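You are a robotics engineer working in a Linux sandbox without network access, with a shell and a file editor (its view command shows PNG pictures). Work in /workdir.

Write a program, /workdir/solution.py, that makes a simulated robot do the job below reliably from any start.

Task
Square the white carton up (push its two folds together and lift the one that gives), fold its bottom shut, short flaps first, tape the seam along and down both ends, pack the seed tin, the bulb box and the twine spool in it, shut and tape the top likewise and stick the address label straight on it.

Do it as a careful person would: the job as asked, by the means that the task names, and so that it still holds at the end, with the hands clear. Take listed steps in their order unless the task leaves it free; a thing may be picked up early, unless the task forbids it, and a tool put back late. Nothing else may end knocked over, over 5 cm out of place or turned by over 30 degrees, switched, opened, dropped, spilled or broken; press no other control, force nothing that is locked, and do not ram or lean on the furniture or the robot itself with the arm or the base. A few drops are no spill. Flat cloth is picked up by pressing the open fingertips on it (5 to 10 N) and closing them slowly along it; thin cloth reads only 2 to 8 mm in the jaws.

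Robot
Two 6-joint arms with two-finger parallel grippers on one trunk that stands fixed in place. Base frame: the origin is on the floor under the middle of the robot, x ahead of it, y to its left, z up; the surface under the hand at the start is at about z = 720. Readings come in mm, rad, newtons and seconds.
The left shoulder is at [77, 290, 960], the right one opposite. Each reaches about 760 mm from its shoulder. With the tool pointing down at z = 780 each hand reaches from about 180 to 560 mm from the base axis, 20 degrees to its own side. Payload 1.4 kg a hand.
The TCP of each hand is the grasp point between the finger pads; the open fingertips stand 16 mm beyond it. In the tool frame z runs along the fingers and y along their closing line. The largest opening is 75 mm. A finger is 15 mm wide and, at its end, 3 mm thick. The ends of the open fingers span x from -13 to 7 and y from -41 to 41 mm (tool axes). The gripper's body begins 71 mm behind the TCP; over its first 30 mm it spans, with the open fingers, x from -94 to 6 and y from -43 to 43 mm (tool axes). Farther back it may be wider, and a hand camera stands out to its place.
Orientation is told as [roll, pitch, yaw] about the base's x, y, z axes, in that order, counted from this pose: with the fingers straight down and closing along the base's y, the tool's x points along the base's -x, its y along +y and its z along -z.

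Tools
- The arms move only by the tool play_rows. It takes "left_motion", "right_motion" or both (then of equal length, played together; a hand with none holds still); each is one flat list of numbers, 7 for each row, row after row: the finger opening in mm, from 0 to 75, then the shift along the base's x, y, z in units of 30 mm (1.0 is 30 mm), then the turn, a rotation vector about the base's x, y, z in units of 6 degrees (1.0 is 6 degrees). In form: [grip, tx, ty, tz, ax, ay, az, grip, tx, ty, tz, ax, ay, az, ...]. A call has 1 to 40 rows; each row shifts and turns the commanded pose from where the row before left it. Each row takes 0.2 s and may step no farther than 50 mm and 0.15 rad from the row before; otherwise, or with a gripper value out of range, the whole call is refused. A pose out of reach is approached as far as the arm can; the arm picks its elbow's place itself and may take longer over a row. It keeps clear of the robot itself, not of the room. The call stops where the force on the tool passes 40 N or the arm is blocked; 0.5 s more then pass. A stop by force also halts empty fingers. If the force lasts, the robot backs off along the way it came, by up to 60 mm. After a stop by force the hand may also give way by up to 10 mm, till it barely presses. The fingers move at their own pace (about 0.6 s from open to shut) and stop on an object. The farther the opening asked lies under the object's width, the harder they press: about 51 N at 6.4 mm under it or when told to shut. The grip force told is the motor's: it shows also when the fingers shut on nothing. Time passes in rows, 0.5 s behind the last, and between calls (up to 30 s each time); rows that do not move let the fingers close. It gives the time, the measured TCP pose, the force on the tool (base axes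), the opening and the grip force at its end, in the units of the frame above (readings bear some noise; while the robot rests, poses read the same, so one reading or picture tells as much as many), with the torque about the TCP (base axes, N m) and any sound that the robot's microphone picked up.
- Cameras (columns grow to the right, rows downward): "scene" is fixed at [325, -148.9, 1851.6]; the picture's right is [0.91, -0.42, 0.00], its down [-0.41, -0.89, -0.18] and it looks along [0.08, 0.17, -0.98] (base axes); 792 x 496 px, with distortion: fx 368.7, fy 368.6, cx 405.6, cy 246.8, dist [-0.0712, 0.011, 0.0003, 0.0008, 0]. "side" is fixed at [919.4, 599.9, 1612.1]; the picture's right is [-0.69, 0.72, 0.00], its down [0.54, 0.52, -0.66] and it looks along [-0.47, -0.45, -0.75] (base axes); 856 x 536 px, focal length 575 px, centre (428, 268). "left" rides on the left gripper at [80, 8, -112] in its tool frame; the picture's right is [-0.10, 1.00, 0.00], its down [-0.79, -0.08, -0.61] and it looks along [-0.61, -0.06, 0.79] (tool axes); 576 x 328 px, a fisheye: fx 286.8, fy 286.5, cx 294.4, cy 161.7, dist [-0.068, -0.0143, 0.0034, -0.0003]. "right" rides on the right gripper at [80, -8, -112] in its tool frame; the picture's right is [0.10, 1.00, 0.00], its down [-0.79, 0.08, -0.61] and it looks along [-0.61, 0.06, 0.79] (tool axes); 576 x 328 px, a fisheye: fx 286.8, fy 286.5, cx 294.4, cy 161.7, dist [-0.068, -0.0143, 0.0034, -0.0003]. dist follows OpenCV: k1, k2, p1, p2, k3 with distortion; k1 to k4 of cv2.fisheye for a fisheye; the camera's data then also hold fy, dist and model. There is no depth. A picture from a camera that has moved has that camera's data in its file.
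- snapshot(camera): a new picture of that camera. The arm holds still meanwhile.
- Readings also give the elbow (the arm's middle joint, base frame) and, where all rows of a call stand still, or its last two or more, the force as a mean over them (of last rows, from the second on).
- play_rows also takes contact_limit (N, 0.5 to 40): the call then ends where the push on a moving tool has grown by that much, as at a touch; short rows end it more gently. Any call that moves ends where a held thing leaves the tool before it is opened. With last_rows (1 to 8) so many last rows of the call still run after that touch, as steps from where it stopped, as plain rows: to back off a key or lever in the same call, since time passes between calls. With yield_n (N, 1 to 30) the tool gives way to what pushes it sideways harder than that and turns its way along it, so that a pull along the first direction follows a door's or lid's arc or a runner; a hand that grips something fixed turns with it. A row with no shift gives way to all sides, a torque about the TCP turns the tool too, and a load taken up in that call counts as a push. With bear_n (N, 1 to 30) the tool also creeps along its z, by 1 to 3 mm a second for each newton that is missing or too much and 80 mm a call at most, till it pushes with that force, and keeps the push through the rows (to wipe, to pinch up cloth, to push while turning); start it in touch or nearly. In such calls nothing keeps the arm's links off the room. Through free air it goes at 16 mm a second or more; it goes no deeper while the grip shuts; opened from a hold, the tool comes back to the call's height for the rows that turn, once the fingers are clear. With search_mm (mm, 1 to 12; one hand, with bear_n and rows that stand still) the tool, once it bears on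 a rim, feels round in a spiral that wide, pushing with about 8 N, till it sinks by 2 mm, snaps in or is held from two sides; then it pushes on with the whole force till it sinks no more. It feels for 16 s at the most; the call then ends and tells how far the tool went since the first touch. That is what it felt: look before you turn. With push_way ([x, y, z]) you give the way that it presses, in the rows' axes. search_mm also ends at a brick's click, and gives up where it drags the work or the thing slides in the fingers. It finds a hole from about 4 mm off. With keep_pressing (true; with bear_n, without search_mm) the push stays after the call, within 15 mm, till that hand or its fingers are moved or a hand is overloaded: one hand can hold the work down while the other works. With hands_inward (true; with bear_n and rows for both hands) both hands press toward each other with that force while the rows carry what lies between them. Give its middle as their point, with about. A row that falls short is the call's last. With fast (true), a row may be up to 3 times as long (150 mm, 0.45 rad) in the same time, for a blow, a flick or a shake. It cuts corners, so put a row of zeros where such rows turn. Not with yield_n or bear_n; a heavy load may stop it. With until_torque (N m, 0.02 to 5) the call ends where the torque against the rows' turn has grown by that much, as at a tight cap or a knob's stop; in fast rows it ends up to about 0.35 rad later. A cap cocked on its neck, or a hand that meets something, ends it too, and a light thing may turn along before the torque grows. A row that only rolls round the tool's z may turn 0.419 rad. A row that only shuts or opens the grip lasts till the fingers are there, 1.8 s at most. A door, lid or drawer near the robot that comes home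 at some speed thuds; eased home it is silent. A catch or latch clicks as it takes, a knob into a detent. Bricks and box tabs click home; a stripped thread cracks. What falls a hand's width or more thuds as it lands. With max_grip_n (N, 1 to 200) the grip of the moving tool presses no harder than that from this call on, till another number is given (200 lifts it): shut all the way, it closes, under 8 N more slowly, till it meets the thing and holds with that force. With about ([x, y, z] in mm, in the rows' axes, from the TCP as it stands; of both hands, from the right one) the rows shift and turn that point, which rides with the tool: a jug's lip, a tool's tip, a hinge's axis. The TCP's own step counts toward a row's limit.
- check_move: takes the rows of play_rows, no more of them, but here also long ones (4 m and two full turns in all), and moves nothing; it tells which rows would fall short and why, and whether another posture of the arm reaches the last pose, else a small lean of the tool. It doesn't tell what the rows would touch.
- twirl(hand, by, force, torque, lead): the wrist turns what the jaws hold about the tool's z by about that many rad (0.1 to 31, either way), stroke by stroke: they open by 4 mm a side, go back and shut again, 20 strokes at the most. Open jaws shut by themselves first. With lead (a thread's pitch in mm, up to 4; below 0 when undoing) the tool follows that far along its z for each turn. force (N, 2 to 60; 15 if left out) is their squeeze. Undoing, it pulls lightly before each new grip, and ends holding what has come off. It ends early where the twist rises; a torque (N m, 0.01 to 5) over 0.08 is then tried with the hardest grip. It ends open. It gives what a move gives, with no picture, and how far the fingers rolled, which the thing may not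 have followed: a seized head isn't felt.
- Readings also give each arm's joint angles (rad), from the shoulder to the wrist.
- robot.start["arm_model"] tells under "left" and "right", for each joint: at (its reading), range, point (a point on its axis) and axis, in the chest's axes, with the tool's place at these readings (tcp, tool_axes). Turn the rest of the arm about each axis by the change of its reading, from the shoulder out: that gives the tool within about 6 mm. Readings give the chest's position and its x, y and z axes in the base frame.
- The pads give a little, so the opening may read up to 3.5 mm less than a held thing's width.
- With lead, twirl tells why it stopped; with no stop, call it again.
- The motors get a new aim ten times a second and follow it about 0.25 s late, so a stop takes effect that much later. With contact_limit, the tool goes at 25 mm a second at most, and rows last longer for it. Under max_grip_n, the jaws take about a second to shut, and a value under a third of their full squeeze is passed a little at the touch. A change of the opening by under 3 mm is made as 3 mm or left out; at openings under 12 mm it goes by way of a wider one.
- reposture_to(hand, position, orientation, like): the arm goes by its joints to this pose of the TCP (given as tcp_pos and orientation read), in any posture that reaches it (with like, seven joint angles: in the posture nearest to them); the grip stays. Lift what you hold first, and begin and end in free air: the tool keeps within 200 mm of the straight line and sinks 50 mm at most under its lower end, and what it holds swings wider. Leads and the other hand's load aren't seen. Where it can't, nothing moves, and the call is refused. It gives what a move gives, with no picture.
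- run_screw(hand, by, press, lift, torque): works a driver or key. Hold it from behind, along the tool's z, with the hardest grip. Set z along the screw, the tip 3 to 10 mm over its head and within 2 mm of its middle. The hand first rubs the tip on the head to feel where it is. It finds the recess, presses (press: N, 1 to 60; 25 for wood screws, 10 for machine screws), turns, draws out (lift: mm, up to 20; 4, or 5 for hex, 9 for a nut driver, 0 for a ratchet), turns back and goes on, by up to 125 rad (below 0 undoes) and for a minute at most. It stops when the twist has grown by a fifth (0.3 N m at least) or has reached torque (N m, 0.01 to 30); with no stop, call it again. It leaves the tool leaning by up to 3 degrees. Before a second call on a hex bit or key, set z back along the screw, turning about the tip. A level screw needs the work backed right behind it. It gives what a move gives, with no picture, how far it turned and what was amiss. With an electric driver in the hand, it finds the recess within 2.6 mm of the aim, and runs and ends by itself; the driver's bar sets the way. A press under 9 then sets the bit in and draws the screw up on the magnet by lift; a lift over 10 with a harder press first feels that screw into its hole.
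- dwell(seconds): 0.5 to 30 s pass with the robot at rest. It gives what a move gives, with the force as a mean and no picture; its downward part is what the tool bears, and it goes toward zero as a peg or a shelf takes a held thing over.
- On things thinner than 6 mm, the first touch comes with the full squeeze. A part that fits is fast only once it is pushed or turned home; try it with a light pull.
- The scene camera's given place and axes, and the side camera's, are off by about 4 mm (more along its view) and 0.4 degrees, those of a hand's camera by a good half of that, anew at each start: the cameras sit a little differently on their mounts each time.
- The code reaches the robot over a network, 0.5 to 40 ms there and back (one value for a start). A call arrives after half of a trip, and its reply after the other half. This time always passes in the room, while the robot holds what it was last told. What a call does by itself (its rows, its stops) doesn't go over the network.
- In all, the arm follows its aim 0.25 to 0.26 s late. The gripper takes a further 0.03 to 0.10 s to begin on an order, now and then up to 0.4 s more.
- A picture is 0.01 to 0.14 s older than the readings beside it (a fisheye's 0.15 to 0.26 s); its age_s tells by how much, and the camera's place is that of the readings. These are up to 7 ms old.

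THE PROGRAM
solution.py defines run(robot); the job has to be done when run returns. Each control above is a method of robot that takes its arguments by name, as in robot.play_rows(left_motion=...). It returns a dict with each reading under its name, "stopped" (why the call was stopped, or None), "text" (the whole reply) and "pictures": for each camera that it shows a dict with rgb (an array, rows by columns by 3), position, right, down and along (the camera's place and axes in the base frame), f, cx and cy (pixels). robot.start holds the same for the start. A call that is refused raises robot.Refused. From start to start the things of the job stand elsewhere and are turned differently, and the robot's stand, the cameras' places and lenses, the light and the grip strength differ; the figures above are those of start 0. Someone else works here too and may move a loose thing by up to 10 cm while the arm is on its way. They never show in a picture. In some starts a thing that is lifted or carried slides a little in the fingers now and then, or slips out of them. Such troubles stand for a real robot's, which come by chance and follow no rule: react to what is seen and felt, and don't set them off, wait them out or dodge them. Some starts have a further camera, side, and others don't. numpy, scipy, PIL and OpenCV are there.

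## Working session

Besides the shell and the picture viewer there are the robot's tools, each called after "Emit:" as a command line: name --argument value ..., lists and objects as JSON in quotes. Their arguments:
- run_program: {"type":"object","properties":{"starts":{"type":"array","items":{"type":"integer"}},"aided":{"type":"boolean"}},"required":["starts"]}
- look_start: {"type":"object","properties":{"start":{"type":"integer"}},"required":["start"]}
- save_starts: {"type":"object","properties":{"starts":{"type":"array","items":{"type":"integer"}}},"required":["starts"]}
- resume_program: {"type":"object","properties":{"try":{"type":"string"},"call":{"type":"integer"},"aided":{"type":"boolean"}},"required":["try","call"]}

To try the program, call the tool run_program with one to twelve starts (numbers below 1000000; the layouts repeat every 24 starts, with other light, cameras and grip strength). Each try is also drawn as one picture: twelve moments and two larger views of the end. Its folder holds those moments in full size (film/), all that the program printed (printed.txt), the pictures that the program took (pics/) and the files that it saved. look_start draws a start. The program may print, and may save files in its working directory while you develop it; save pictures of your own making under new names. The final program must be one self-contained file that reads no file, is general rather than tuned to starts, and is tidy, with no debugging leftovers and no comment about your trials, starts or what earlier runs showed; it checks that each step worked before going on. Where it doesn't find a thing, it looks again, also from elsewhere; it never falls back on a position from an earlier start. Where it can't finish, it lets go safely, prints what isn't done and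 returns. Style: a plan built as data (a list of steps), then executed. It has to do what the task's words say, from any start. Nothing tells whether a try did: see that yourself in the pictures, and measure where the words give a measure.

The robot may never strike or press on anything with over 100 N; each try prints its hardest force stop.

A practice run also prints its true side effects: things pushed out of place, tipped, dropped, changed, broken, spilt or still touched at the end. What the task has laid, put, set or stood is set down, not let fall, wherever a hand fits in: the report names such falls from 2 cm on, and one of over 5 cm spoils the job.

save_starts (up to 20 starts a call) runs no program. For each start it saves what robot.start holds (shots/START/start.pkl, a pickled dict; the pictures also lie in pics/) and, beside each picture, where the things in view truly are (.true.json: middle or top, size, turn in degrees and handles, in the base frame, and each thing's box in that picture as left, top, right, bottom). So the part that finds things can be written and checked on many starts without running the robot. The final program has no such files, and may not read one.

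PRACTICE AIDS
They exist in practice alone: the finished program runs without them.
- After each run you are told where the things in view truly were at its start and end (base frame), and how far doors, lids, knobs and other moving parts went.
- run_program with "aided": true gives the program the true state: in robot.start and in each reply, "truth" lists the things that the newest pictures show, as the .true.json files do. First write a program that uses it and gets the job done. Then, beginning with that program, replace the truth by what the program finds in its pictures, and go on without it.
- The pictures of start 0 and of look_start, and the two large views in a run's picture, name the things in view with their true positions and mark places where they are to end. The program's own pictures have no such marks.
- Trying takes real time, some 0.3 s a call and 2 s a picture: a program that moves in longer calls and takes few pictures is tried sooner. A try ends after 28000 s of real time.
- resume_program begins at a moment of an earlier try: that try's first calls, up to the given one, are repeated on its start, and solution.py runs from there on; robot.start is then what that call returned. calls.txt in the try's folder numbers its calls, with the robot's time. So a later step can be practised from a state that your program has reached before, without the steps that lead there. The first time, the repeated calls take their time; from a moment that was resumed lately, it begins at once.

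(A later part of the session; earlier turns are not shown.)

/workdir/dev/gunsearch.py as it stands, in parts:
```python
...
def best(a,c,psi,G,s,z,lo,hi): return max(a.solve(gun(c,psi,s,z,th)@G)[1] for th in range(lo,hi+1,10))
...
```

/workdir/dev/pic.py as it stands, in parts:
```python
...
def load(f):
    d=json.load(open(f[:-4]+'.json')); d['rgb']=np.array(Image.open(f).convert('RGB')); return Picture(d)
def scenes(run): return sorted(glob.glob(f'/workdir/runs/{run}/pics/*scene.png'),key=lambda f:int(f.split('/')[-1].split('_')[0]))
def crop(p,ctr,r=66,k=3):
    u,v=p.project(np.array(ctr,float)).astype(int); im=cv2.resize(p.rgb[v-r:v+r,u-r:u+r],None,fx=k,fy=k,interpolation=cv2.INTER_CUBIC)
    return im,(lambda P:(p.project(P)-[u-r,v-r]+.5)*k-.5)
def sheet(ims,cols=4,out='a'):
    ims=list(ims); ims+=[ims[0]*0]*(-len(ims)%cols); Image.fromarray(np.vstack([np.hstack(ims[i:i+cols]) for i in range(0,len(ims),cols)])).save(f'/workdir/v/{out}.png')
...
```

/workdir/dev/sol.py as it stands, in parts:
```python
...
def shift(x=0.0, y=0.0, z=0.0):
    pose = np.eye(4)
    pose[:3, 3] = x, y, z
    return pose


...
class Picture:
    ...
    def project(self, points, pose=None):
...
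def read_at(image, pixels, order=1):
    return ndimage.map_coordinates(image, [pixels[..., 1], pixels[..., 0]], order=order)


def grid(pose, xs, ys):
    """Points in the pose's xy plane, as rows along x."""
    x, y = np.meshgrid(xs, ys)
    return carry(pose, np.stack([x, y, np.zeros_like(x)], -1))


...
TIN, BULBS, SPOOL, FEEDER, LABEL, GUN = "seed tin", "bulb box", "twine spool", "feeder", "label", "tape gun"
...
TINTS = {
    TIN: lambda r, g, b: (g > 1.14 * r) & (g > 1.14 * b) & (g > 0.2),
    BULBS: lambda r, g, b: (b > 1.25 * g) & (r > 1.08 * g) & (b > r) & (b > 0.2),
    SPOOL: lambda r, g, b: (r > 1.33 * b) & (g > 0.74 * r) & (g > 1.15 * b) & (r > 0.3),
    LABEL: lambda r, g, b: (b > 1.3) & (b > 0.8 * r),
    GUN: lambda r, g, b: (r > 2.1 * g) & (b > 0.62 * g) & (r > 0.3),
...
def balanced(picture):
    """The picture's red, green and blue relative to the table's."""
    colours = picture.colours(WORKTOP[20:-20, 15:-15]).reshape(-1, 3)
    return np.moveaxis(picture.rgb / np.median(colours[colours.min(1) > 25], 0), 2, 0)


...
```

Emit:
run_program --starts '[187,188,189,190,191,192,193,194,195,196,197,198]'

```text
start 187: the program ran to its end; ended at 1505 s after 620 calls; force stops 0; side effects: none; picture: runs/125_start187/film.png
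truly, at the start (base frame, mm): white carton middle [504.0, 105.0, 722.0], turned -86.0 degrees; seed tin middle [418.0, -224.0, 734.0], turned -169.0 degrees; white carton inside top [460.0, 102.0, 798.0], turned -86.0 degrees; bulb box middle [420.0, -497.0, 740.0], turned 85.0 degrees; twine spool middle [372.0, 350.0, 740.0], turned 73.0 degrees; address label middle [603.0, -346.0, 795.0], turned -91.0 degrees; red tape gun middle [578.0, 308.0, 749.0], turned 2.0 degrees; label feeder middle [629.0, -346.0, 757.0], turned -91.0 degrees; white carton left bottom flap middle [417.0, 129.0, 728.0], turned to 0.0 degrees (shut 90.0, open 0.0); white carton left wall middle [502.0, 135.0, 728.0], turned to 2.0 degrees (shut 90.0, open 0.0)
truly, at the end (base frame, mm): white carton inside top [477.0, 25.0, 728.0], turned -132.0 degrees; bulb box middle [533.0, 24.0, 747.0], turned 47.0 degrees; twine spool middle [458.0, -20.0, 747.0], turned 2.0 degrees; address label middle [486.0, 11.0, 825.0], turned -43.0 degrees
truly, parts that move: white carton left bottom flap turns from 90 (shut) to 0 (open) degrees: 0 at the start, -0.8 to 110.5 on the way, 89.7 at the end; white carton left wall turns from 90 (shut) to 0 (open) degrees: 2 at the start, 2 to 135 on the way, 89.6 at the end; white carton left top flap turns from 90 (shut) to 0 (open) degrees: 0 at the start, -3.1 to 106.4 on the way, 89.9 at the end; white carton front top flap turns from 90 (shut) to 0 (open) degrees: 0 at the start, -0.8 to 90.3 on the way, 90.3 at the end; white carton front bottom flap turns from 90 (shut) to 0 (open) degrees: 0 at the start, -3.3 to 90.3 on the way, 90 at the end; white carton back wall turns from 90 (shut) to 0 (open) degrees: 178 at the start, 45 to 178 on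 the way, 90.4 at the end; white carton back top flap turns from 90 (shut) to 0 (open) degrees: 0 at the start, -12.2 to 90.3 on the way, 90.2 at the end; white carton back bottom flap turns from 90 (shut) to 0 (open) degrees: 0 at the start, -4 to 90.3 on the way, 90 at the end
The carton is packed, taped and labelled.

start 188: the program ran to its end; ended at 1572 s after 643 calls; force stops 0; side effects: none; picture: runs/125_start188/film.png
truly, at the start (base frame, mm): seed tin middle [421.0, -210.0, 734.0], turned 130.0 degrees; white carton inside top [450.0, 133.0, 798.0], turned -75.0 degrees; bulb box middle [541.0, -355.0, 740.0], turned -1.0 degrees; twine spool middle [385.0, 500.0, 740.0], turned 27.0 degrees; address label middle [630.0, -208.0, 795.0], turned -64.0 degrees; white carton left bottom flap middle [404.0, 152.0, 728.0], turned to 0.0 degrees (shut 90.0, open 0.0); white carton front bottom flap middle [408.0, 122.0, 722.0], turned to 0.0 degrees (shut 90.0, open 0.0); white carton left wall middle [486.0, 174.0, 728.0], turned to 2.0 degrees (shut 90.0, open 0.0); white carton left top flap middle [568.0, 195.0, 728.0], turned to 0.0 degrees (shut 90.0, open 0.0); white carton front top flap middle [579.0, 167.0, 722.0], turned to 0.0 degrees (shut 90.0, open 0.0); white carton back bottom flap middle [446.0, -23.0, 731.0], turned to 0.0 degrees (shut 90.0, open 0.0); white carton back wall middle [532.0, 0.0, 731.0], turned to 178.0 degrees (shut 90.0, open 0.0); white carton right bottom flap middle [457.0, -51.0, 724.0], turned to -0.0 degrees (shut 90.0, open 0.0); white carton right wall middle [540.0, -30.0, 724.0], turned to 2.0 degrees (shut 90.0, open 0.0); red tape gun middle [603.0, 364.0, 749.0], turned -5.0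 degrees; white carton back top flap middle [618.0, 22.0, 731.0], turned to 0.0 degrees (shut 90.0, open 0.0)
truly, at the end (base frame, mm): seed tin middle [493.0, 95.0, 741.0], turned -136.0 degrees; white carton inside top [489.0, 33.0, 728.0], turned -136.0 degrees; bulb box middle [549.0, 32.0, 747.0], turned 43.0 degrees; twine spool middle [470.0, -12.0, 747.0], turned 108.0 degrees; address label middle [499.0, 26.0, 825.0], turned -46.0 degrees
truly, parts that move: white carton left bottom flap turns from 90 (shut) to 0 (open) degrees: 0 at the start, -3 to 112.9 on the way, 89.7 at the end; white carton front bottom flap turns from 90 (shut) to 0 (open) degrees: 0 at the start, -5.5 to 90.3 on the way, 90 at the end; white carton left wall turns from 90 (shut) to 0 (open) degrees: 2 at the start, 2 to 135 on the way, 89.7 at the end; white carton left top flap turns from 90 (shut) to 0 (open) degrees: 0 at the start, -0.5 to 108.4 on the way, 89.9 at the end; white carton front top flap turns from 90 (shut) to 0 (open) degrees: 0 at the start, -1.2 to 90.3 on the way, 90.3 at the end; white carton back bottom flap turns from 90 (shut) to 0 (open) degrees: 0 at the start, -5.3 to 90.3 on the way, 90 at the end; white carton back wall turns from 90 (shut) to 0 (open) degrees: 178 at the start, 45 to 178 on the way, 90.3 at the end; white carton right bottom flap turns from 90 (shut) to 0 (open) degrees: -0 at the start, -1.8 to 104.2 on the way, 89.7 at the end
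The carton is packed, taped and labelled.

start 189: the program ran to its end; ended at 1628 s after 657 calls; force stops 0; side effects: none; picture: runs/125_start189/film.png
truly, at the start (base frame, mm): white carton middle [451.0, 109.0, 722.0], turned -12.0 degrees; seed tin middle [434.0, -164.0, 734.0], turned 99.0 degrees; white carton inside top [442.0, 65.0, 798.0], turned -12.0 degrees; bulb box middle [419.0, -459.0, 740.0], turned -116.0 degrees; twine spool middle [430.0, 461.0, 740.0], turned -89.0 degrees; address label middle [577.0, -232.0, 795.0], turned -122.0 degrees; white carton left wall middle [421.0, 115.0, 728.0], turned to 2.0 degrees (shut 90.0, open 0.0); white carton left top flap middle [438.0, 198.0, 728.0], turned to 0.0 degrees (shut 90.0, open 0.0); white carton left bottom flap middle [404.0, 31.0, 728.0], turned to 0.0 degrees (shut 90.0, open 0.0); white carton front top flap middle [468.0, 196.0, 722.0], turned to 0.0 degrees (shut 90.0, open 0.0); white carton front bottom flap middle [433.0, 22.0, 722.0], turned to 0.0 degrees (shut 90.0, open 0.0); red tape gun middle [514.0, 304.0, 749.0], turned 10.0 degrees; white carton back wall middle [598.0, 79.0, 731.0], turned to 178.0 degrees (shut 90.0, open 0.0); white carton back top flap middle [615.0, 166.0, 731.0], turned to 0.0 degrees (shut 90.0, open 0.0); white carton back bottom flap middle [580.0, -8.0, 731.0], turned to 0.0 degrees (shut 90.0, open 0.0); white carton right bottom flap middle [610.0, -11.0, 724.0], turned to -0.0 degrees (shut 90.0, open 0.0)
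truly, at the end (base frame, mm): white carton middle [556.0, -44.0, 772.0], turned -127.0 degrees; seed tin middle [491.0, 59.0, 741.0], turned 51.0 degrees; bulb box middle [556.0, 11.0, 747.0], turned -131.0 degrees; twine spool middle [488.0, -39.0, 747.0], turned -45.0 degrees; address label middle [503.0, -10.0, 825.0], turned -40.0 degrees
truly, parts that move: white carton left wall turns from 90 (shut) to 0 (open) degrees: 2 at the start, 2 to 135 on the way, 89.6 at the end; white carton left top flap turns from 90 (shut) to 0 (open) degrees: 0 at the start, -0.2 to 105.1 on the way, 89.9 at the end; white carton left bottom flap turns from 90 (shut) to 0 (open) degrees: 0 at the start, -0.3 to 114.4 on the way, 89.7 at the end; white carton front top flap turns from 90 (shut) to 0 (open) degrees: 0 at the start, -8.7 to 90.3 on the way, 90.2 at the end; white carton front bottom flap turns from 90 (shut) to 0 (open) degrees: 0 at the start, -6.1 to 90.3 on the way, 90 at the end; white carton back wall turns from 90 (shut) to 0 (open) degrees: 178 at the start, 45 to 178 on the way, 90.4 at the end; white carton back top flap turns from 90 (shut) to 0 (open) degrees: 0 at the start, -10.6 to 90.3 on the way, 90.2 at the end; white carton back bottom flap turns from 90 (shut) to 0 (open) degrees: 0 at the start, -6 to 90.3 on the way, 90 at the end
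The carton is packed, taped and labelled.

start 190: the program ran to its end; ended at 1514 s after 633 calls; force stops 0; side effects: none; picture: runs/125_start190/film.png
truly, at the start (base frame, mm): white carton middle [510.0, 6.0, 722.0], turned -120.0 degrees; seed tin middle [417.0, -321.0, 734.0], turned -76.0 degrees; white carton inside top [472.0, 28.0, 798.0], turned -120.0 degrees; bulb box middle [399.0, -470.0, 740.0], turned -121.0 degrees; twine spool middle [445.0, 415.0, 740.0], turned 30.0 degrees; address label middle [599.0, -338.0, 795.0], turned -64.0 degrees; white carton right bottom flap middle [347.0, -108.0, 724.0], turned to -0.0 degrees (shut 90.0, open 0.0); white carton right wall middle [421.0, -150.0, 724.0], turned to 2.0 degrees (shut 90.0, open 0.0); white carton back bottom flap middle [359.0, -80.0, 731.0], turned to 0.0 degrees (shut 90.0, open 0.0); white carton back wall middle [436.0, -124.0, 731.0], turned to 178.0 degrees (shut 90.0, open 0.0); white carton back top flap middle [513.0, -168.0, 731.0], turned to 0.0 degrees (shut 90.0, open 0.0); label feeder middle [622.0, -327.0, 757.0], turned -64.0 degrees; white carton front bottom flap middle [433.0, 50.0, 722.0], turned to 0.0 degrees (shut 90.0, open 0.0); white carton left bottom flap middle [452.0, 75.0, 728.0], turned to 0.0 degrees (shut 90.0, open 0.0); white carton front top flap middle [588.0, -38.0, 722.0], turned to 0.0 degrees (shut 90.0, open 0.0); white carton left wall middle [525.0, 32.0, 728.0], turned to 2.0 degrees (shut 90.0, open 0.0)
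truly, at the end (base frame, mm): white carton middle [547.0, -32.0, 772.0], turned -133.0 degrees; seed tin middle [493.0, 77.0, 741.0], turned -132.0 degrees; white carton inside top [491.0, 20.0, 728.0], turned -133.0 degrees; bulb box middle [547.0, 22.0, 747.0], turned -135.0 degrees; twine spool middle [472.0, -25.0, 747.0], turned 0.0 degrees; address label middle [503.0, 12.0, 825.0], turned -43.0 degrees
truly, parts that move: white carton right bottom flap turns from 90 (shut) to 0 (open) degrees: -0 at the start, -1.4 to 117.5 on the way, 89.7 at the end; white carton right wall turns from 90 (shut) to 0 (open) degrees: 2 at the start, 2 to 90.1 on the way, 89.6 at the end; white carton back bottom flap turns from 90 (shut) to 0 (open) degrees: 0 at the start, -4.2 to 90.3 on the way, 90 at the end; white carton back wall turns from 90 (shut) to 0 (open) degrees: 178 at the start, 45 to 178 on the way, 90.4 at the end; white carton back top flap turns from 90 (shut) to 0 (open) degrees: 0 at the start, -12.3 to 90.3 on the way, 90.2 at the end; white carton front bottom flap turns from 90 (shut) to 0 (open) degrees: 0 at the start, -3.5 to 90.3 on the way, 90 at the end; white carton left bottom flap turns from 90 (shut) to 0 (open) degrees: 0 at the start, -0.8 to 110.4 on the way, 89.7 at the end; white carton front top flap turns from 90 (shut) to 0 (open) degrees: 0 at the start, -0.8 to 90.3 on the way, 90.3 at the end
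Trying to stick the label on: the label stayed on the feeder.
The carton is packed, taped and labelled.

start 191: the program ran to its end; ended at 1557 s after 657 calls; force stops 0; side effects: none; picture: runs/125_start191/film.png
truly, at the start (base frame, mm): seed tin middle [450.0, -228.0, 734.0], turned -32.0 degrees; white carton inside top [451.0, 101.0, 798.0], turned -83.0 degrees; bulb box middle [457.0, -389.0, 740.0], turned 77.0 degrees; twine spool middle [480.0, 551.0, 740.0], turned 27.0 degrees; address label middle [584.0, -276.0, 795.0], turned -66.0 degrees; white carton left bottom flap middle [407.0, 126.0, 728.0], turned to 0.0 degrees (shut 90.0, open 0.0); white carton front bottom flap middle [407.0, 95.0, 722.0], turned to 0.0 degrees (shut 90.0, open 0.0); white carton left wall middle [492.0, 136.0, 728.0], turned to 2.0 degrees (shut 90.0, open 0.0); white carton left top flap middle [576.0, 146.0, 728.0], turned to 0.0 degrees (shut 90.0, open 0.0); white carton front top flap middle [583.0, 117.0, 722.0], turned to 0.0 degrees (shut 90.0, open 0.0); white carton back bottom flap middle [425.0, -53.0, 731.0], turned to 0.0 degrees (shut 90.0, open 0.0); white carton right bottom flap middle [433.0, -83.0, 724.0], turned to -0.0 degrees (shut 90.0, open 0.0); red tape gun middle [556.0, 345.0, 749.0], turned 12.0 degrees; white carton back wall middle [513.0, -43.0, 731.0], turned to 178.0 degrees (shut 90.0, open 0.0); white carton right wall middle [517.0, -73.0, 724.0], turned to 2.0 degrees (shut 90.0, open 0.0); white carton back top flap middle [601.0, -32.0, 731.0], turned to 0.0 degrees (shut 90.0, open 0.0)
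truly, at the end (base frame, mm): seed tin middle [496.0, 82.0, 741.0], turned 46.0 degrees; white carton inside top [495.0, 24.0, 728.0], turned -134.0 degrees; bulb box middle [554.0, 24.0, 747.0], turned 45.0 degrees; address label middle [504.0, 13.0, 825.0], turned -46.0 degrees
truly, parts that move: white carton left bottom flap turns from 90 (shut) to 0 (open) degrees: 0 at the start, -0.5 to 112.7 on the way, 89.7 at the end; white carton front bottom flap turns from 90 (shut) to 0 (open) degrees: 0 at the start, -4.1 to 90.3 on the way, 90 at the end; white carton left wall turns from 90 (shut) to 0 (open) degrees: 2 at the start, 2 to 135 on the way, 89.6 at the end; white carton left top flap turns from 90 (shut) to 0 (open) degrees: 0 at the start, -0.4 to 105.9 on the way, 89.9 at the end; white carton front top flap turns from 90 (shut) to 0 (open) degrees: 0 at the start, -2 to 90.3 on the way, 90.3 at the end; white carton back bottom flap turns from 90 (shut) to 0 (open) degrees: 0 at the start, -4.8 to 90.3 on the way, 90 at the end; white carton right bottom flap turns from 90 (shut) to 0 (open) degrees: -0 at the start, -2.8 to 113.5 on the way, 89.7 at the end; white carton back wall turns from 90 (shut) to 0 (open) degrees: 178 at the start, 45 to 178 on the way, 90.4 at the end
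The carton is packed, taped and labelled.

start 192: the program ran to its end; ended at 1582 s after 659 calls; force stops 0; side effects: none; picture: runs/125_start192/film.png
truly, at the start (base frame, mm): white carton middle [476.0, 57.0, 722.0], turned -87.0 degrees; seed tin middle [485.0, -249.0, 734.0], turned 23.0 degrees; white carton inside top [432.0, 54.0, 798.0], turned -87.0 degrees; bulb box middle [499.0, -374.0, 740.0], turned 75.0 degrees; twine spool middle [468.0, 494.0, 740.0], turned 86.0 degrees; address label middle [682.0, -255.0, 795.0], turned -96.0 degrees; white carton back bottom flap middle [395.0, -98.0, 731.0], turned to 0.0 degrees (shut 90.0, open 0.0); white carton back wall middle [484.0, -93.0, 731.0], turned to 178.0 degrees (shut 90.0, open 0.0); white carton left bottom flap middle [390.0, 82.0, 728.0], turned to 0.0 degrees (shut 90.0, open 0.0); white carton front bottom flap middle [388.0, 52.0, 722.0], turned to 0.0 degrees (shut 90.0, open 0.0); white carton back top flap middle [572.0, -89.0, 731.0], turned to 0.0 degrees (shut 90.0, open 0.0); white carton left wall middle [475.0, 87.0, 728.0], turned to 2.0 degrees (shut 90.0, open 0.0); white carton front top flap middle [565.0, 61.0, 722.0], turned to 0.0 degrees (shut 90.0, open 0.0); white carton left top flap middle [560.0, 91.0, 728.0], turned to 0.0 degrees (shut 90.0, open 0.0); label feeder middle [708.0, -258.0, 757.0], turned -96.0 degrees; red tape gun middle [597.0, 334.0, 749.0], turned 7.0 degrees
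truly, at the end (base frame, mm): white carton middle [544.0, -22.0, 772.0], turned -133.0 degrees; seed tin middle [489.0, 91.0, 741.0], turned -133.0 degrees; white carton inside top [488.0, 31.0, 728.0], turned -133.0 degrees; bulb box middle [549.0, 33.0, 747.0], turned 44.0 degrees; twine spool middle [473.0, -12.0, 747.0], turned 43.0 degrees; address label middle [502.0, 18.0, 825.0], turned -44.0 degrees
truly, parts that move: white carton back bottom flap turns from 90 (shut) to 0 (open) degrees: 0 at the start, -4 to 90.3 on the way, 90 at the end; white carton back wall turns from 90 (shut) to 0 (open) degrees: 178 at the start, 45 to 178 on the way, 90.4 at the end; white carton left bottom flap turns from 90 (shut) to 0 (open) degrees: 0 at the start, -1 to 109.6 on the way, 89.7 at the end; white carton front bottom flap turns from 90 (shut) to 0 (open) degrees: 0 at the start, -3.1 to 90.3 on the way, 90 at the end; white carton back top flap turns from 90 (shut) to 0 (open) degrees: 0 at the start, -12.3 to 90.3 on the way, 90.2 at the end; white carton left wall turns from 90 (shut) to 0 (open) degrees: 2 at the start, 2 to 135 on the way, 89.6 at the end; white carton front top flap turns from 90 (shut) to 0 (open) degrees: 0 at the start, 0 to 90.3 on the way, 90.3 at the end; white carton left top flap turns from 90 (shut) to 0 (open) degrees: 0 at the start, -0.4 to 104.7 on the way, 90 at the end
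Trying to stick the label on: the label stayed on the feeder.
The carton is packed, taped and labelled.

start 193: the program ran to its end; ended at 1526 s after 621 calls; force stops 0; side effects: none; picture: runs/125_start193/film.png
truly, at the start (base frame, mm): seed tin middle [368.0, -335.0, 734.0], turned -170.0 degrees; white carton inside top [454.0, 100.0, 798.0], turned -101.0 degrees; bulb box middle [335.0, -456.0, 740.0], turned -159.0 degrees; twine spool middle [312.0, 447.0, 740.0], turned -155.0 degrees; address label middle [505.0, -320.0, 795.0], turned -90.0 degrees; white carton back bottom flap middle [383.0, -39.0, 731.0], turned to 0.0 degrees (shut 90.0, open 0.0); red tape gun middle [464.0, 304.0, 749.0], turned 10.0 degrees; white carton back wall middle [470.0, -56.0, 731.0], turned to 178.0 degrees (shut 90.0, open 0.0); white carton back top flap middle [557.0, -73.0, 731.0], turned to 0.0 degrees (shut 90.0, open 0.0); label feeder middle [531.0, -320.0, 757.0], turned -90.0 degrees; white carton front bottom flap middle [410.0, 108.0, 722.0], turned to 0.0 degrees (shut 90.0, open 0.0); white carton left bottom flap middle [420.0, 137.0, 728.0], turned to 0.0 degrees (shut 90.0, open 0.0); white carton left wall middle [503.0, 121.0, 728.0], turned to 2.0 degrees (shut 90.0, open 0.0)
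truly, at the end (base frame, mm): seed tin middle [483.0, 86.0, 741.0], turned -133.0 degrees; white carton inside top [482.0, 29.0, 728.0], turned -133.0 degrees; bulb box middle [540.0, 31.0, 747.0], turned -133.0 degrees; twine spool middle [463.0, -15.0, 747.0], turned 131.0 degrees; address label middle [494.0, 18.0, 825.0], turned -43.0 degrees; red tape gun middle [460.0, 301.0, 749.0], turned 10.0 degrees
truly, parts that move: white carton back bottom flap turns from 90 (shut) to 0 (open) degrees: 0 at the start, -6.1 to 90.3 on the way, 90 at the end; white carton back wall turns from 90 (shut) to 0 (open) degrees: 178 at the start, 45 to 178 on the way, 90.4 at the end; white carton back top flap turns from 90 (shut) to 0 (open) degrees: 0 at the start, -11.7 to 90.3 on the way, 90.2 at the end; white carton front bottom flap turns from 90 (shut) to 0 (open) degrees: 0 at the start, -4.1 to 90.3 on the way, 90 at the end; white carton left bottom flap turns from 90 (shut) to 0 (open) degrees: 0 at the start, -0.4 to 113.3 on the way, 89.7 at the end; white carton left wall turns from 90 (shut) to 0 (open) degrees: 2 at the start, 2 to 135 on the way, 89.6 at the end; white carton left top flap turns from 90 (shut) to 0 (open) degrees: 0 at the start, -0.7 to 107.2 on the way, 90 at the end; white carton front top flap turns from 90 (shut) to 0 (open) degrees: 0 at the start, -0.9 to 90.3 on the way, 90.3 at the end
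The carton is packed, taped and labelled.

start 194: the program ran to its end; ended at 1681 s after 698 calls; force stops 0; side effects: none; picture: runs/125_start194/film.png
truly, at the start (base frame, mm): seed tin middle [529.0, -301.0, 734.0], turned 159.0 degrees; white carton inside top [451.0, 83.0, 798.0], turned -78.0 degrees; bulb box middle [563.0, -451.0, 740.0], turned -104.0 degrees; twine spool middle [387.0, 560.0, 740.0], turned 30.0 degrees; address label middle [658.0, -243.0, 795.0], turned -115.0 degrees; white carton left bottom flap middle [405.0, 104.0, 728.0], turned to 0.0 degrees (shut 90.0, open 0.0); white carton front bottom flap middle [408.0, 74.0, 722.0], turned to 0.0 degrees (shut 90.0, open 0.0); white carton left wall middle [488.0, 122.0, 728.0], turned to 2.0 degrees (shut 90.0, open 0.0); white carton left top flap middle [571.0, 140.0, 728.0], turned to 0.0 degrees (shut 90.0, open 0.0); white carton front top flap middle [581.0, 112.0, 722.0], turned to 0.0 degrees (shut 90.0, open 0.0); white carton back bottom flap middle [440.0, -73.0, 731.0], turned to 0.0 degrees (shut 90.0, open 0.0); white carton back wall middle [527.0, -54.0, 731.0], turned to 178.0 degrees (shut 90.0, open 0.0); white carton right bottom flap middle [450.0, -101.0, 724.0], turned to -0.0 degrees (shut 90.0, open 0.0); white carton right wall middle [533.0, -83.0, 724.0], turned to 2.0 degrees (shut 90.0, open 0.0); white carton back top flap middle [614.0, -35.0, 731.0], turned to 0.0 degrees (shut 90.0, open 0.0); red tape gun middle [575.0, 375.0, 749.0], turned 7.0 degrees
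truly, at the end (base frame, mm): seed tin middle [493.0, 71.0, 741.0], turned -134.0 degrees; white carton inside top [493.0, 12.0, 728.0], turned -134.0 degrees; bulb box middle [555.0, 15.0, 747.0], turned -138.0 degrees; twine spool middle [482.0, -30.0, 747.0], turned 154.0 degrees; address label middle [508.0, 3.0, 825.0], turned -45.0 degrees
truly, parts that move: white carton left bottom flap turns from 90 (shut) to 0 (open) degrees: 0 at the start, -1 to 111.8 on the way, 89.7 at the end; white carton front bottom flap turns from 90 (shut) to 0 (open) degrees: 0 at the start, -4.9 to 90.3 on the way, 90 at the end; white carton left wall turns from 90 (shut) to 0 (open) degrees: 2 at the start, 2 to 135 on the way, 89.8 at the end; white carton left top flap turns from 90 (shut) to 0 (open) degrees: 0 at the start, -1.5 to 107.1 on the way, 90 at the end; white carton front top flap turns from 90 (shut) to 0 (open) degrees: 0 at the start, -1.1 to 90.3 on the way, 90.3 at the end; white carton back bottom flap turns from 90 (shut) to 0 (open) degrees: 0 at the start, -6.9 to 90.3 on the way, 90 at the end; white carton back wall turns from 90 (shut) to 0 (open) degrees: 178 at the start, 45 to 178 on the way, 90.2 at the end; white carton right bottom flap turns from 90 (shut) to 0 (open) degrees: -0 at the start, -0.6 to 117.3 on the way, 89.7 at the end
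Laying the tape gun down: stopped in row 29 (left hand): the held thing left the tool; the commanded pose is now the measured one.
Trying to pack the twine spool: the twine spool is not in the fingers.
The carton is packed, taped and labelled.

start 195: the program ran to its end; ended at 1489 s after 611 calls; force stops 0; side effects: none; picture: runs/125_start195/film.png
truly, at the start (base frame, mm): white carton middle [518.0, 13.0, 722.0], turned -97.0 degrees; seed tin middle [460.0, -340.0, 734.0], turned 32.0 degrees; white carton inside top [474.0, 19.0, 798.0], turned -97.0 degrees; bulb box middle [483.0, -466.0, 740.0], turned -84.0 degrees; twine spool middle [425.0, 387.0, 740.0], turned -47.0 degrees; address label middle [655.0, -378.0, 795.0], turned -118.0 degrees; red tape gun middle [603.0, 228.0, 749.0], turned 9.0 degrees
truly, at the end (base frame, mm): seed tin middle [486.0, 84.0, 741.0], turned 48.0 degrees; white carton inside top [486.0, 26.0, 728.0], turned -132.0 degrees; bulb box middle [544.0, 27.0, 747.0], turned 46.0 degrees; twine spool middle [471.0, -20.0, 747.0], turned -94.0 degrees; address label middle [499.0, 13.0, 825.0], turned -41.0 degrees
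truly, parts that move: white carton left wall turns from 90 (shut) to 0 (open) degrees: 2 at the start, 2 to 135 on the way, 89.6 at the end; white carton left bottom flap turns from 90 (shut) to 0 (open) degrees: 0 at the start, -0.8 to 113.3 on the way, 89.7 at the end; white carton left top flap turns from 90 (shut) to 0 (open) degrees: 0 at the start, -2 to 106.3 on the way, 89.9 at the end; white carton front bottom flap turns from 90 (shut) to 0 (open) degrees: 0 at the start, -3.9 to 90.3 on the way, 90 at the end; white carton front top flap turns from 90 (shut) to 0 (open) degrees: 0 at the start, -0.1 to 90.3 on the way, 90.2 at the end; white carton back wall turns from 90 (shut) to 0 (open) degrees: 178 at the start, 45 to 178 on the way, 90.4 at the end; white carton back bottom flap turns from 90 (shut) to 0 (open) degrees: 0 at the start, -4.5 to 90.3 on the way, 90 at the end; white carton back top flap turns from 90 (shut) to 0 (open) degrees: 0 at the start, -11.8 to 90.3 on the way, 90.2 at the end
The carton is packed, taped and labelled.

start 196: the program ran to its end; ended at 1536 s after 641 calls; force stops 0; side effects: none; picture: runs/125_start196/film.png
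truly, at the start (base frame, mm): white carton middle [464.0, 109.0, 722.0], turned -79.0 degrees; seed tin middle [451.0, -280.0, 734.0], turned 61.0 degrees; white carton inside top [420.0, 101.0, 798.0], turned -79.0 degrees; bulb box middle [578.0, -450.0, 740.0], turned 148.0 degrees; twine spool middle [512.0, 491.0, 740.0], turned 147.0 degrees; address label middle [551.0, -254.0, 795.0], turned -90.0 degrees; red tape gun middle [549.0, 337.0, 749.0], turned 4.0 degrees; white carton left bottom flap middle [375.0, 123.0, 728.0], turned to 0.0 degrees (shut 90.0, open 0.0)
truly, at the end (base frame, mm): white carton middle [531.0, 10.0, 772.0], turned -128.0 degrees; seed tin middle [467.0, 115.0, 741.0], turned 53.0 degrees; white carton inside top [471.0, 57.0, 728.0], turned -128.0 degrees; bulb box middle [529.0, 61.0, 747.0], turned -130.0 degrees; twine spool middle [461.0, 11.0, 747.0], turned 116.0 degrees; address label middle [479.0, 47.0, 825.0], turned -38.0 degrees
truly, parts that move: white carton left bottom flap turns from 90 (shut) to 0 (open) degrees: 0 at the start, -0.5 to 111.7 on the way, 89.7 at the end; white carton left top flap turns from 90 (shut) to 0 (open) degrees: 0 at the start, -0.8 to 107.1 on the way, 89.9 at the end; white carton left wall turns from 90 (shut) to 0 (open) degrees: 2 at the start, 2 to 135 on the way, 89.5 at the end; white carton front top flap turns from 90 (shut) to 0 (open) degrees: 0 at the start, -0.5 to 90.3 on the way, 90.3 at the end; white carton front bottom flap turns from 90 (shut) to 0 (open) degrees: 0 at the start, -2 to 90.3 on the way, 90 at the end; white carton back top flap turns from 90 (shut) to 0 (open) degrees: 0 at the start, -11.7 to 90.3 on the way, 90.2 at the end; white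 carton back wall turns from 90 (shut) to 0 (open) degrees: 178 at the start, 45 to 178 on the way, 90.5 at the end; white carton back bottom flap turns from 90 (shut) to 0 (open) degrees: 0 at the start, -2.5 to 90.3 on the way, 90 at the end
The carton is packed, taped and labelled.

start 197: the program ran to its end; ended at 1486 s after 617 calls; force stops 0; side effects: none; picture: runs/125_start197/film.png
truly, at the start (base frame, mm): white carton middle [486.0, 2.0, 722.0], turned -82.0 degrees; seed tin middle [451.0, -375.0, 734.0], turned 19.0 degrees; white carton inside top [442.0, -5.0, 798.0], turned -82.0 degrees; bulb box middle [495.0, -510.0, 740.0], turned -162.0 degrees; twine spool middle [426.0, 403.0, 740.0], turned -136.0 degrees; address label middle [629.0, -378.0, 795.0], turned -114.0 degrees
truly, at the end (base frame, mm): seed tin middle [470.0, 87.0, 741.0], turned 47.0 degrees; white carton inside top [471.0, 33.0, 728.0], turned -134.0 degrees; bulb box middle [529.0, 32.0, 747.0], turned -133.0 degrees; twine spool middle [444.0, -46.0, 753.0], turned 136.0 degrees; address label middle [481.0, 20.0, 825.0], turned -45.0 degrees
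truly, parts that move: white carton left top flap turns from 90 (shut) to 0 (open) degrees: 0 at the start, -0.9 to 107.2 on the way, 90 at the end; white carton left wall turns from 90 (shut) to 0 (open) degrees: 2 at the start, 2 to 135 on the way, 89.7 at the end; white carton front top flap turns from 90 (shut) to 0 (open) degrees: 0 at the start, -0.9 to 90.3 on the way, 90.3 at the end; white carton left bottom flap turns from 90 (shut) to 0 (open) degrees: 0 at the start, -0.5 to 113.8 on the way, 89.7 at the end; white carton front bottom flap turns from 90 (shut) to 0 (open) degrees: 0 at the start, -3.7 to 90.3 on the way, 90 at the end; white carton back top flap turns from 90 (shut) to 0 (open) degrees: 0 at the start, -11.9 to 90.3 on the way, 90.2 at the end; white carton back wall turns from 90 (shut) to 0 (open) degrees: 178 at the start, 45 to 178 on the way, 90.3 at the end; white carton back bottom flap turns from 90 (shut) to 0 (open) degrees: 0 at the start, -4.1 to 90.3 on the way, 90 at the end
The carton is packed, taped and labelled.

start 198: the program ran to its end; ended at 1676 s after 681 calls; force stops 0; side effects: none; picture: runs/125_start198/film.png
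truly, at the start (base frame, mm): seed tin middle [413.0, -216.0, 734.0], turned -72.0 degrees; white carton inside top [385.0, 130.0, 798.0], turned -96.0 degrees; bulb box middle [447.0, -394.0, 740.0], turned 91.0 degrees; twine spool middle [469.0, 547.0, 740.0], turned 65.0 degrees; address label middle [522.0, -238.0, 795.0], turned -105.0 degrees; white carton back bottom flap middle [326.0, -15.0, 731.0], turned to 0.0 degrees (shut 90.0, open 0.0); white carton right wall middle [411.0, -54.0, 724.0], turned to 2.0 degrees (shut 90.0, open 0.0); white carton back wall middle [414.0, -24.0, 731.0], turned to 178.0 degrees (shut 90.0, open 0.0); white carton left bottom flap middle [348.0, 164.0, 728.0], turned to 0.0 degrees (shut 90.0, open 0.0); white carton front bottom flap middle [341.0, 134.0, 722.0], turned to 0.0 degrees (shut 90.0, open 0.0); white carton left wall middle [432.0, 155.0, 728.0], turned to 2.0 degrees (shut 90.0, open 0.0); white carton right top flap middle [496.0, -63.0, 724.0], turned to -0.0 degrees (shut 90.0, open 0.0); white carton back top flap middle [503.0, -33.0, 731.0], turned to 0.0 degrees (shut 90.0, open 0.0); white carton left top flap middle [517.0, 146.0, 728.0], turned to 0.0 degrees (shut 90.0, open 0.0); white carton front top flap middle [518.0, 116.0, 722.0], turned to 0.0 degrees (shut 90.0, open 0.0); label feeder middle [548.0, -244.0, 757.0], turned -105.0 degrees
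truly, at the end (base frame, mm): seed tin middle [462.0, 142.0, 741.0], turned 64.0 degrees; white carton inside top [476.0, 82.0, 728.0], turned -117.0 degrees; bulb box middle [529.0, 108.0, 747.0], turned 65.0 degrees; twine spool middle [473.0, 39.0, 747.0], turned -53.0 degrees; address label middle [487.0, 71.0, 825.0], turned -27.0 degrees
truly, parts that move: white carton back bottom flap turns from 90 (shut) to 0 (open) degrees: 0 at the start, -5.1 to 90.3 on the way, 90 at the end; white carton right wall turns from 90 (shut) to 0 (open) degrees: 2 at the start, 2 to 135 on the way, 89.6 at the end; white carton back wall turns from 90 (shut) to 0 (open) degrees: 178 at the start, 45 to 178 on the way, 90.4 at the end; white carton left bottom flap turns from 90 (shut) to 0 (open) degrees: 0 at the start, -0.7 to 110.7 on the way, 89.7 at the end; white carton front bottom flap turns from 90 (shut) to 0 (open) degrees: 0 at the start, -6.6 to 90.3 on the way, 90 at the end; white carton left wall turns from 90 (shut) to 0 (open) degrees: 2 at the start, 2 to 135 on the way, 89.6 at the end; white carton right top flap turns from 90 (shut) to 0 (open) degrees: -0 at the start, -1.4 to 113.5 on the way, 90 at the end; white carton back top flap turns from 90 (shut) to 0 (open) degrees: 0 at the start, -12.3 to 90.3 on the way, 90.3 at the end
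Trying to fold the long top flaps: the flaps spring up too far.
The carton is packed, taped and labelled.
```

```bash
cd /workdir; cmp solution.py v/solution_run125.py && echo same; cat dev/ends.py; cd dev; python3 ends.py 125
```

```text
same
import sys
from pic import *
run=sys.argv[1]; ims=[]
for d in sorted(glob.glob(f'/workdir/runs/{run}_start*')):
    r=d.split('/')[-1]; p=load(scenes(r)[-1])
    im,_=crop(p,(500,10,820),62,3); im=np.ascontiguousarray(cv2.resize(im,(330,330))); cv2.putText(im,r,(2,14),0,.5,(255,255,0)); ims.append(im)
sheet(ims,4)
```

View /workdir/v/a.png

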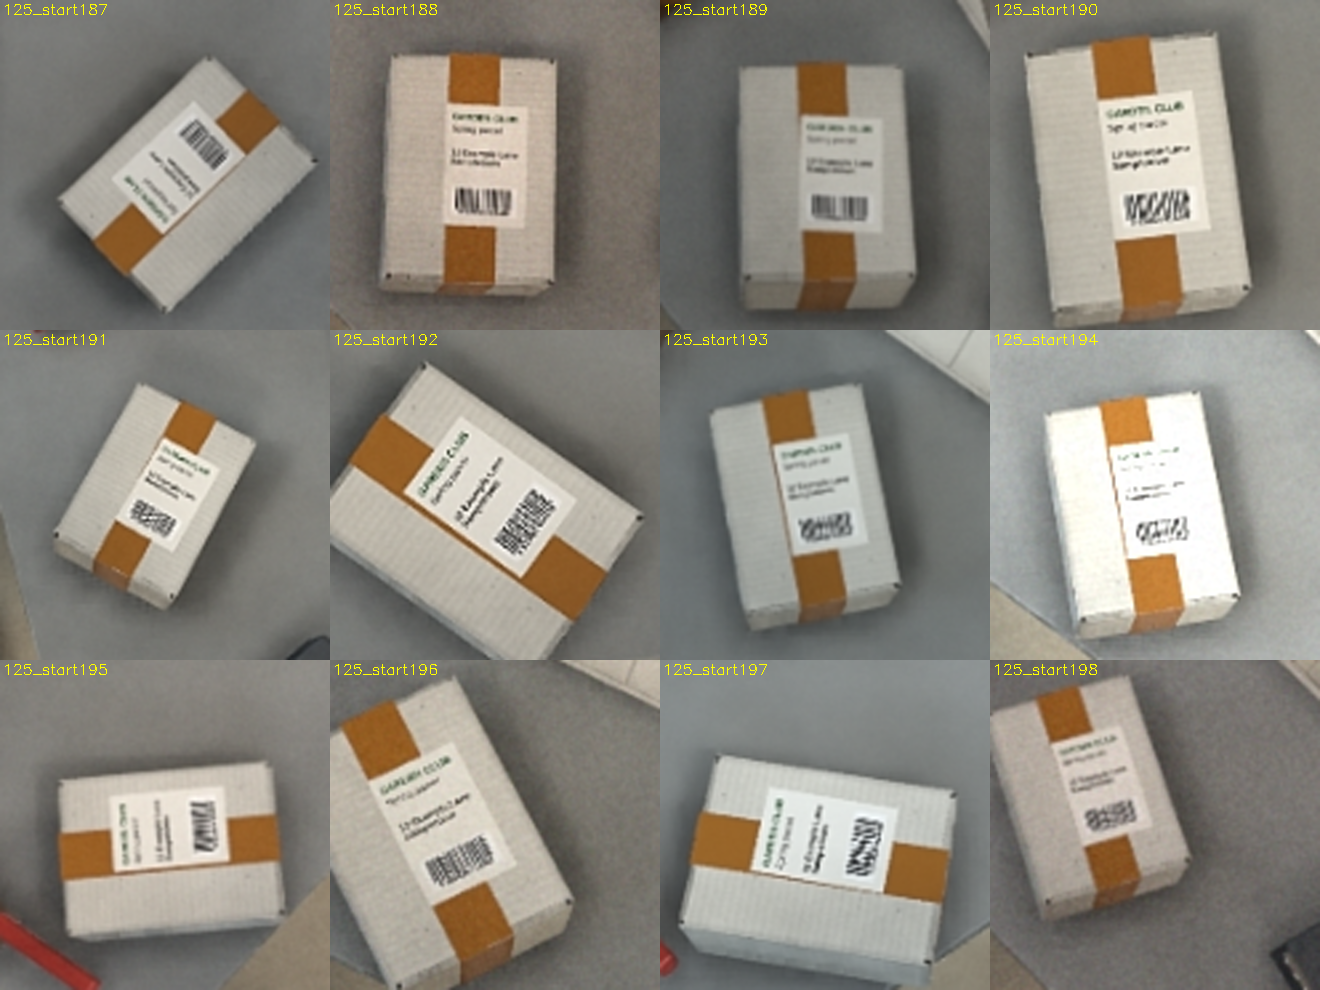

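```bash
cd /workdir/dev; cat > contents.py <<'EOF'
import sys
from pic import *
run=sys.argv[1]; ims=[]
for d in sorted(glob.glob(f'/workdir/runs/{run}_start*')):
    r=d.split('/')[-1]; best=(-1,None,None)
    fs=scenes(r); pts=grid(shift(z=765),np.arange(340,600,4.),np.arange(-140,160,4.)).reshape(-1,3)
    for f in fs[len(fs)//3:]:
        p=load(f); b=balanced(p); px=p.project(pts)
        n=[read_at(ndimage.binary_opening(TINTS[k](*b),np.ones((3,3))),px,0).sum() for k in (TIN,BULBS,SPOOL)]
        s=np.prod(np.array(n,float)+1)*(min(n)>0)
        if s>best[0]: best=(s,p,f)
    p=best[1]; im,_=crop(p,(465,0,800),int(p.focal[0]*.165),3); im=np.ascontiguousarray(cv2.resize(im,(300,300))); cv2.putText(im,r[-3:]+' '+best[2].split('/')[-1][:4],(2,14),0,.5,(255,255,0)); ims.append(im)
sheet(ims,4)
EOF
python3 contents.py 125
```

```text
(no output)
```

View /workdir/v/a.png

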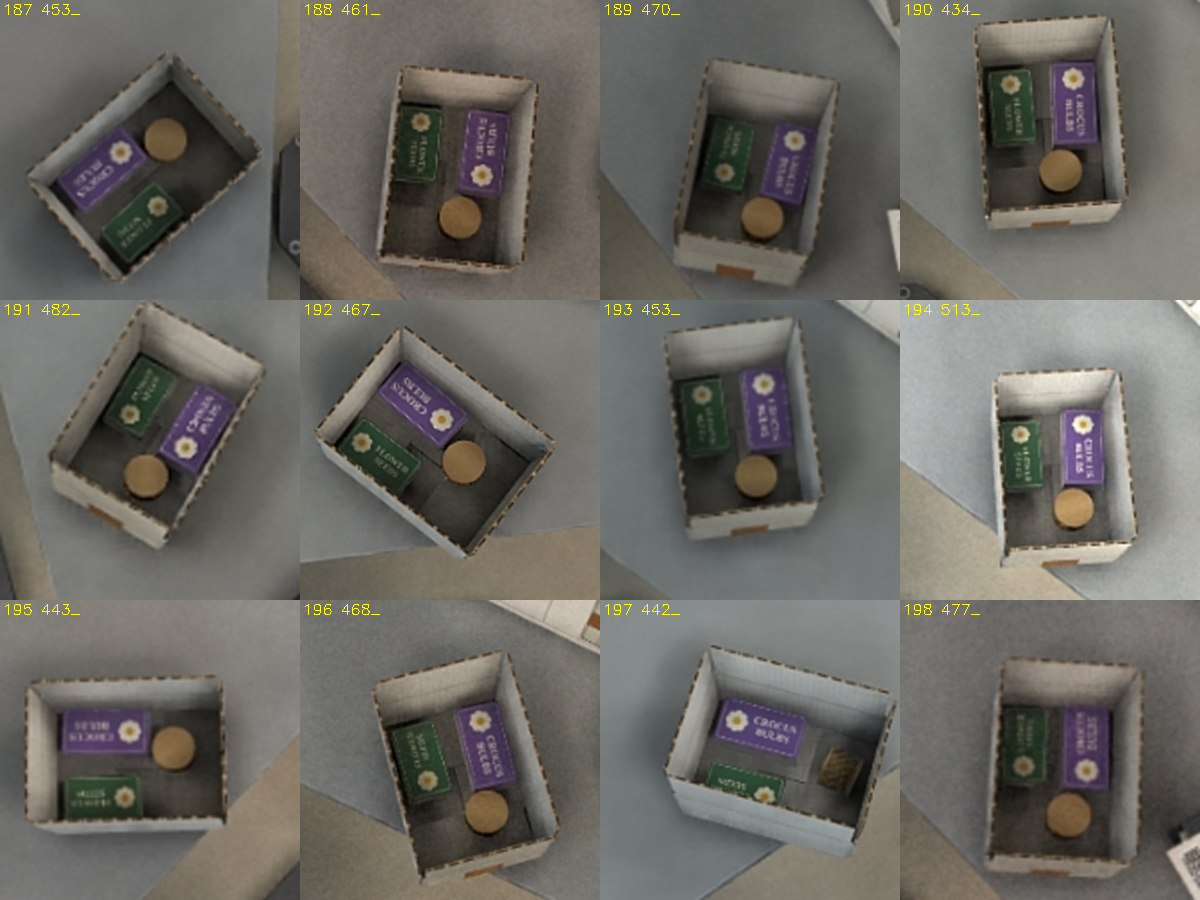

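```bash
cd /workdir; cmp solution.py runs/125_start198/solution.py && echo "same as tried"; python3 -c "import solution; print(len(solution.PLAN),'steps')"; rm -rf __pycache__; grep -nE "open\(|pickle|truth|aided|TODO|debug|start [0-9]|run [0-9]|trial" solution.py; grep -n "print(" solution.py | grep -v find_print
```

```text
same as tried
26 steps
1962:            print(f"Laying the tape gun down: {trouble}.")
2080:                print(f"Carrying the label: {trouble}.")
2150:            print(f"Trying to {what}: {trouble}.")
2160:            print("Not done:", "; ".join(what for what, *_ in PLAN[index:]))
2162:    print("The carton is packed, taped and labelled.")
```

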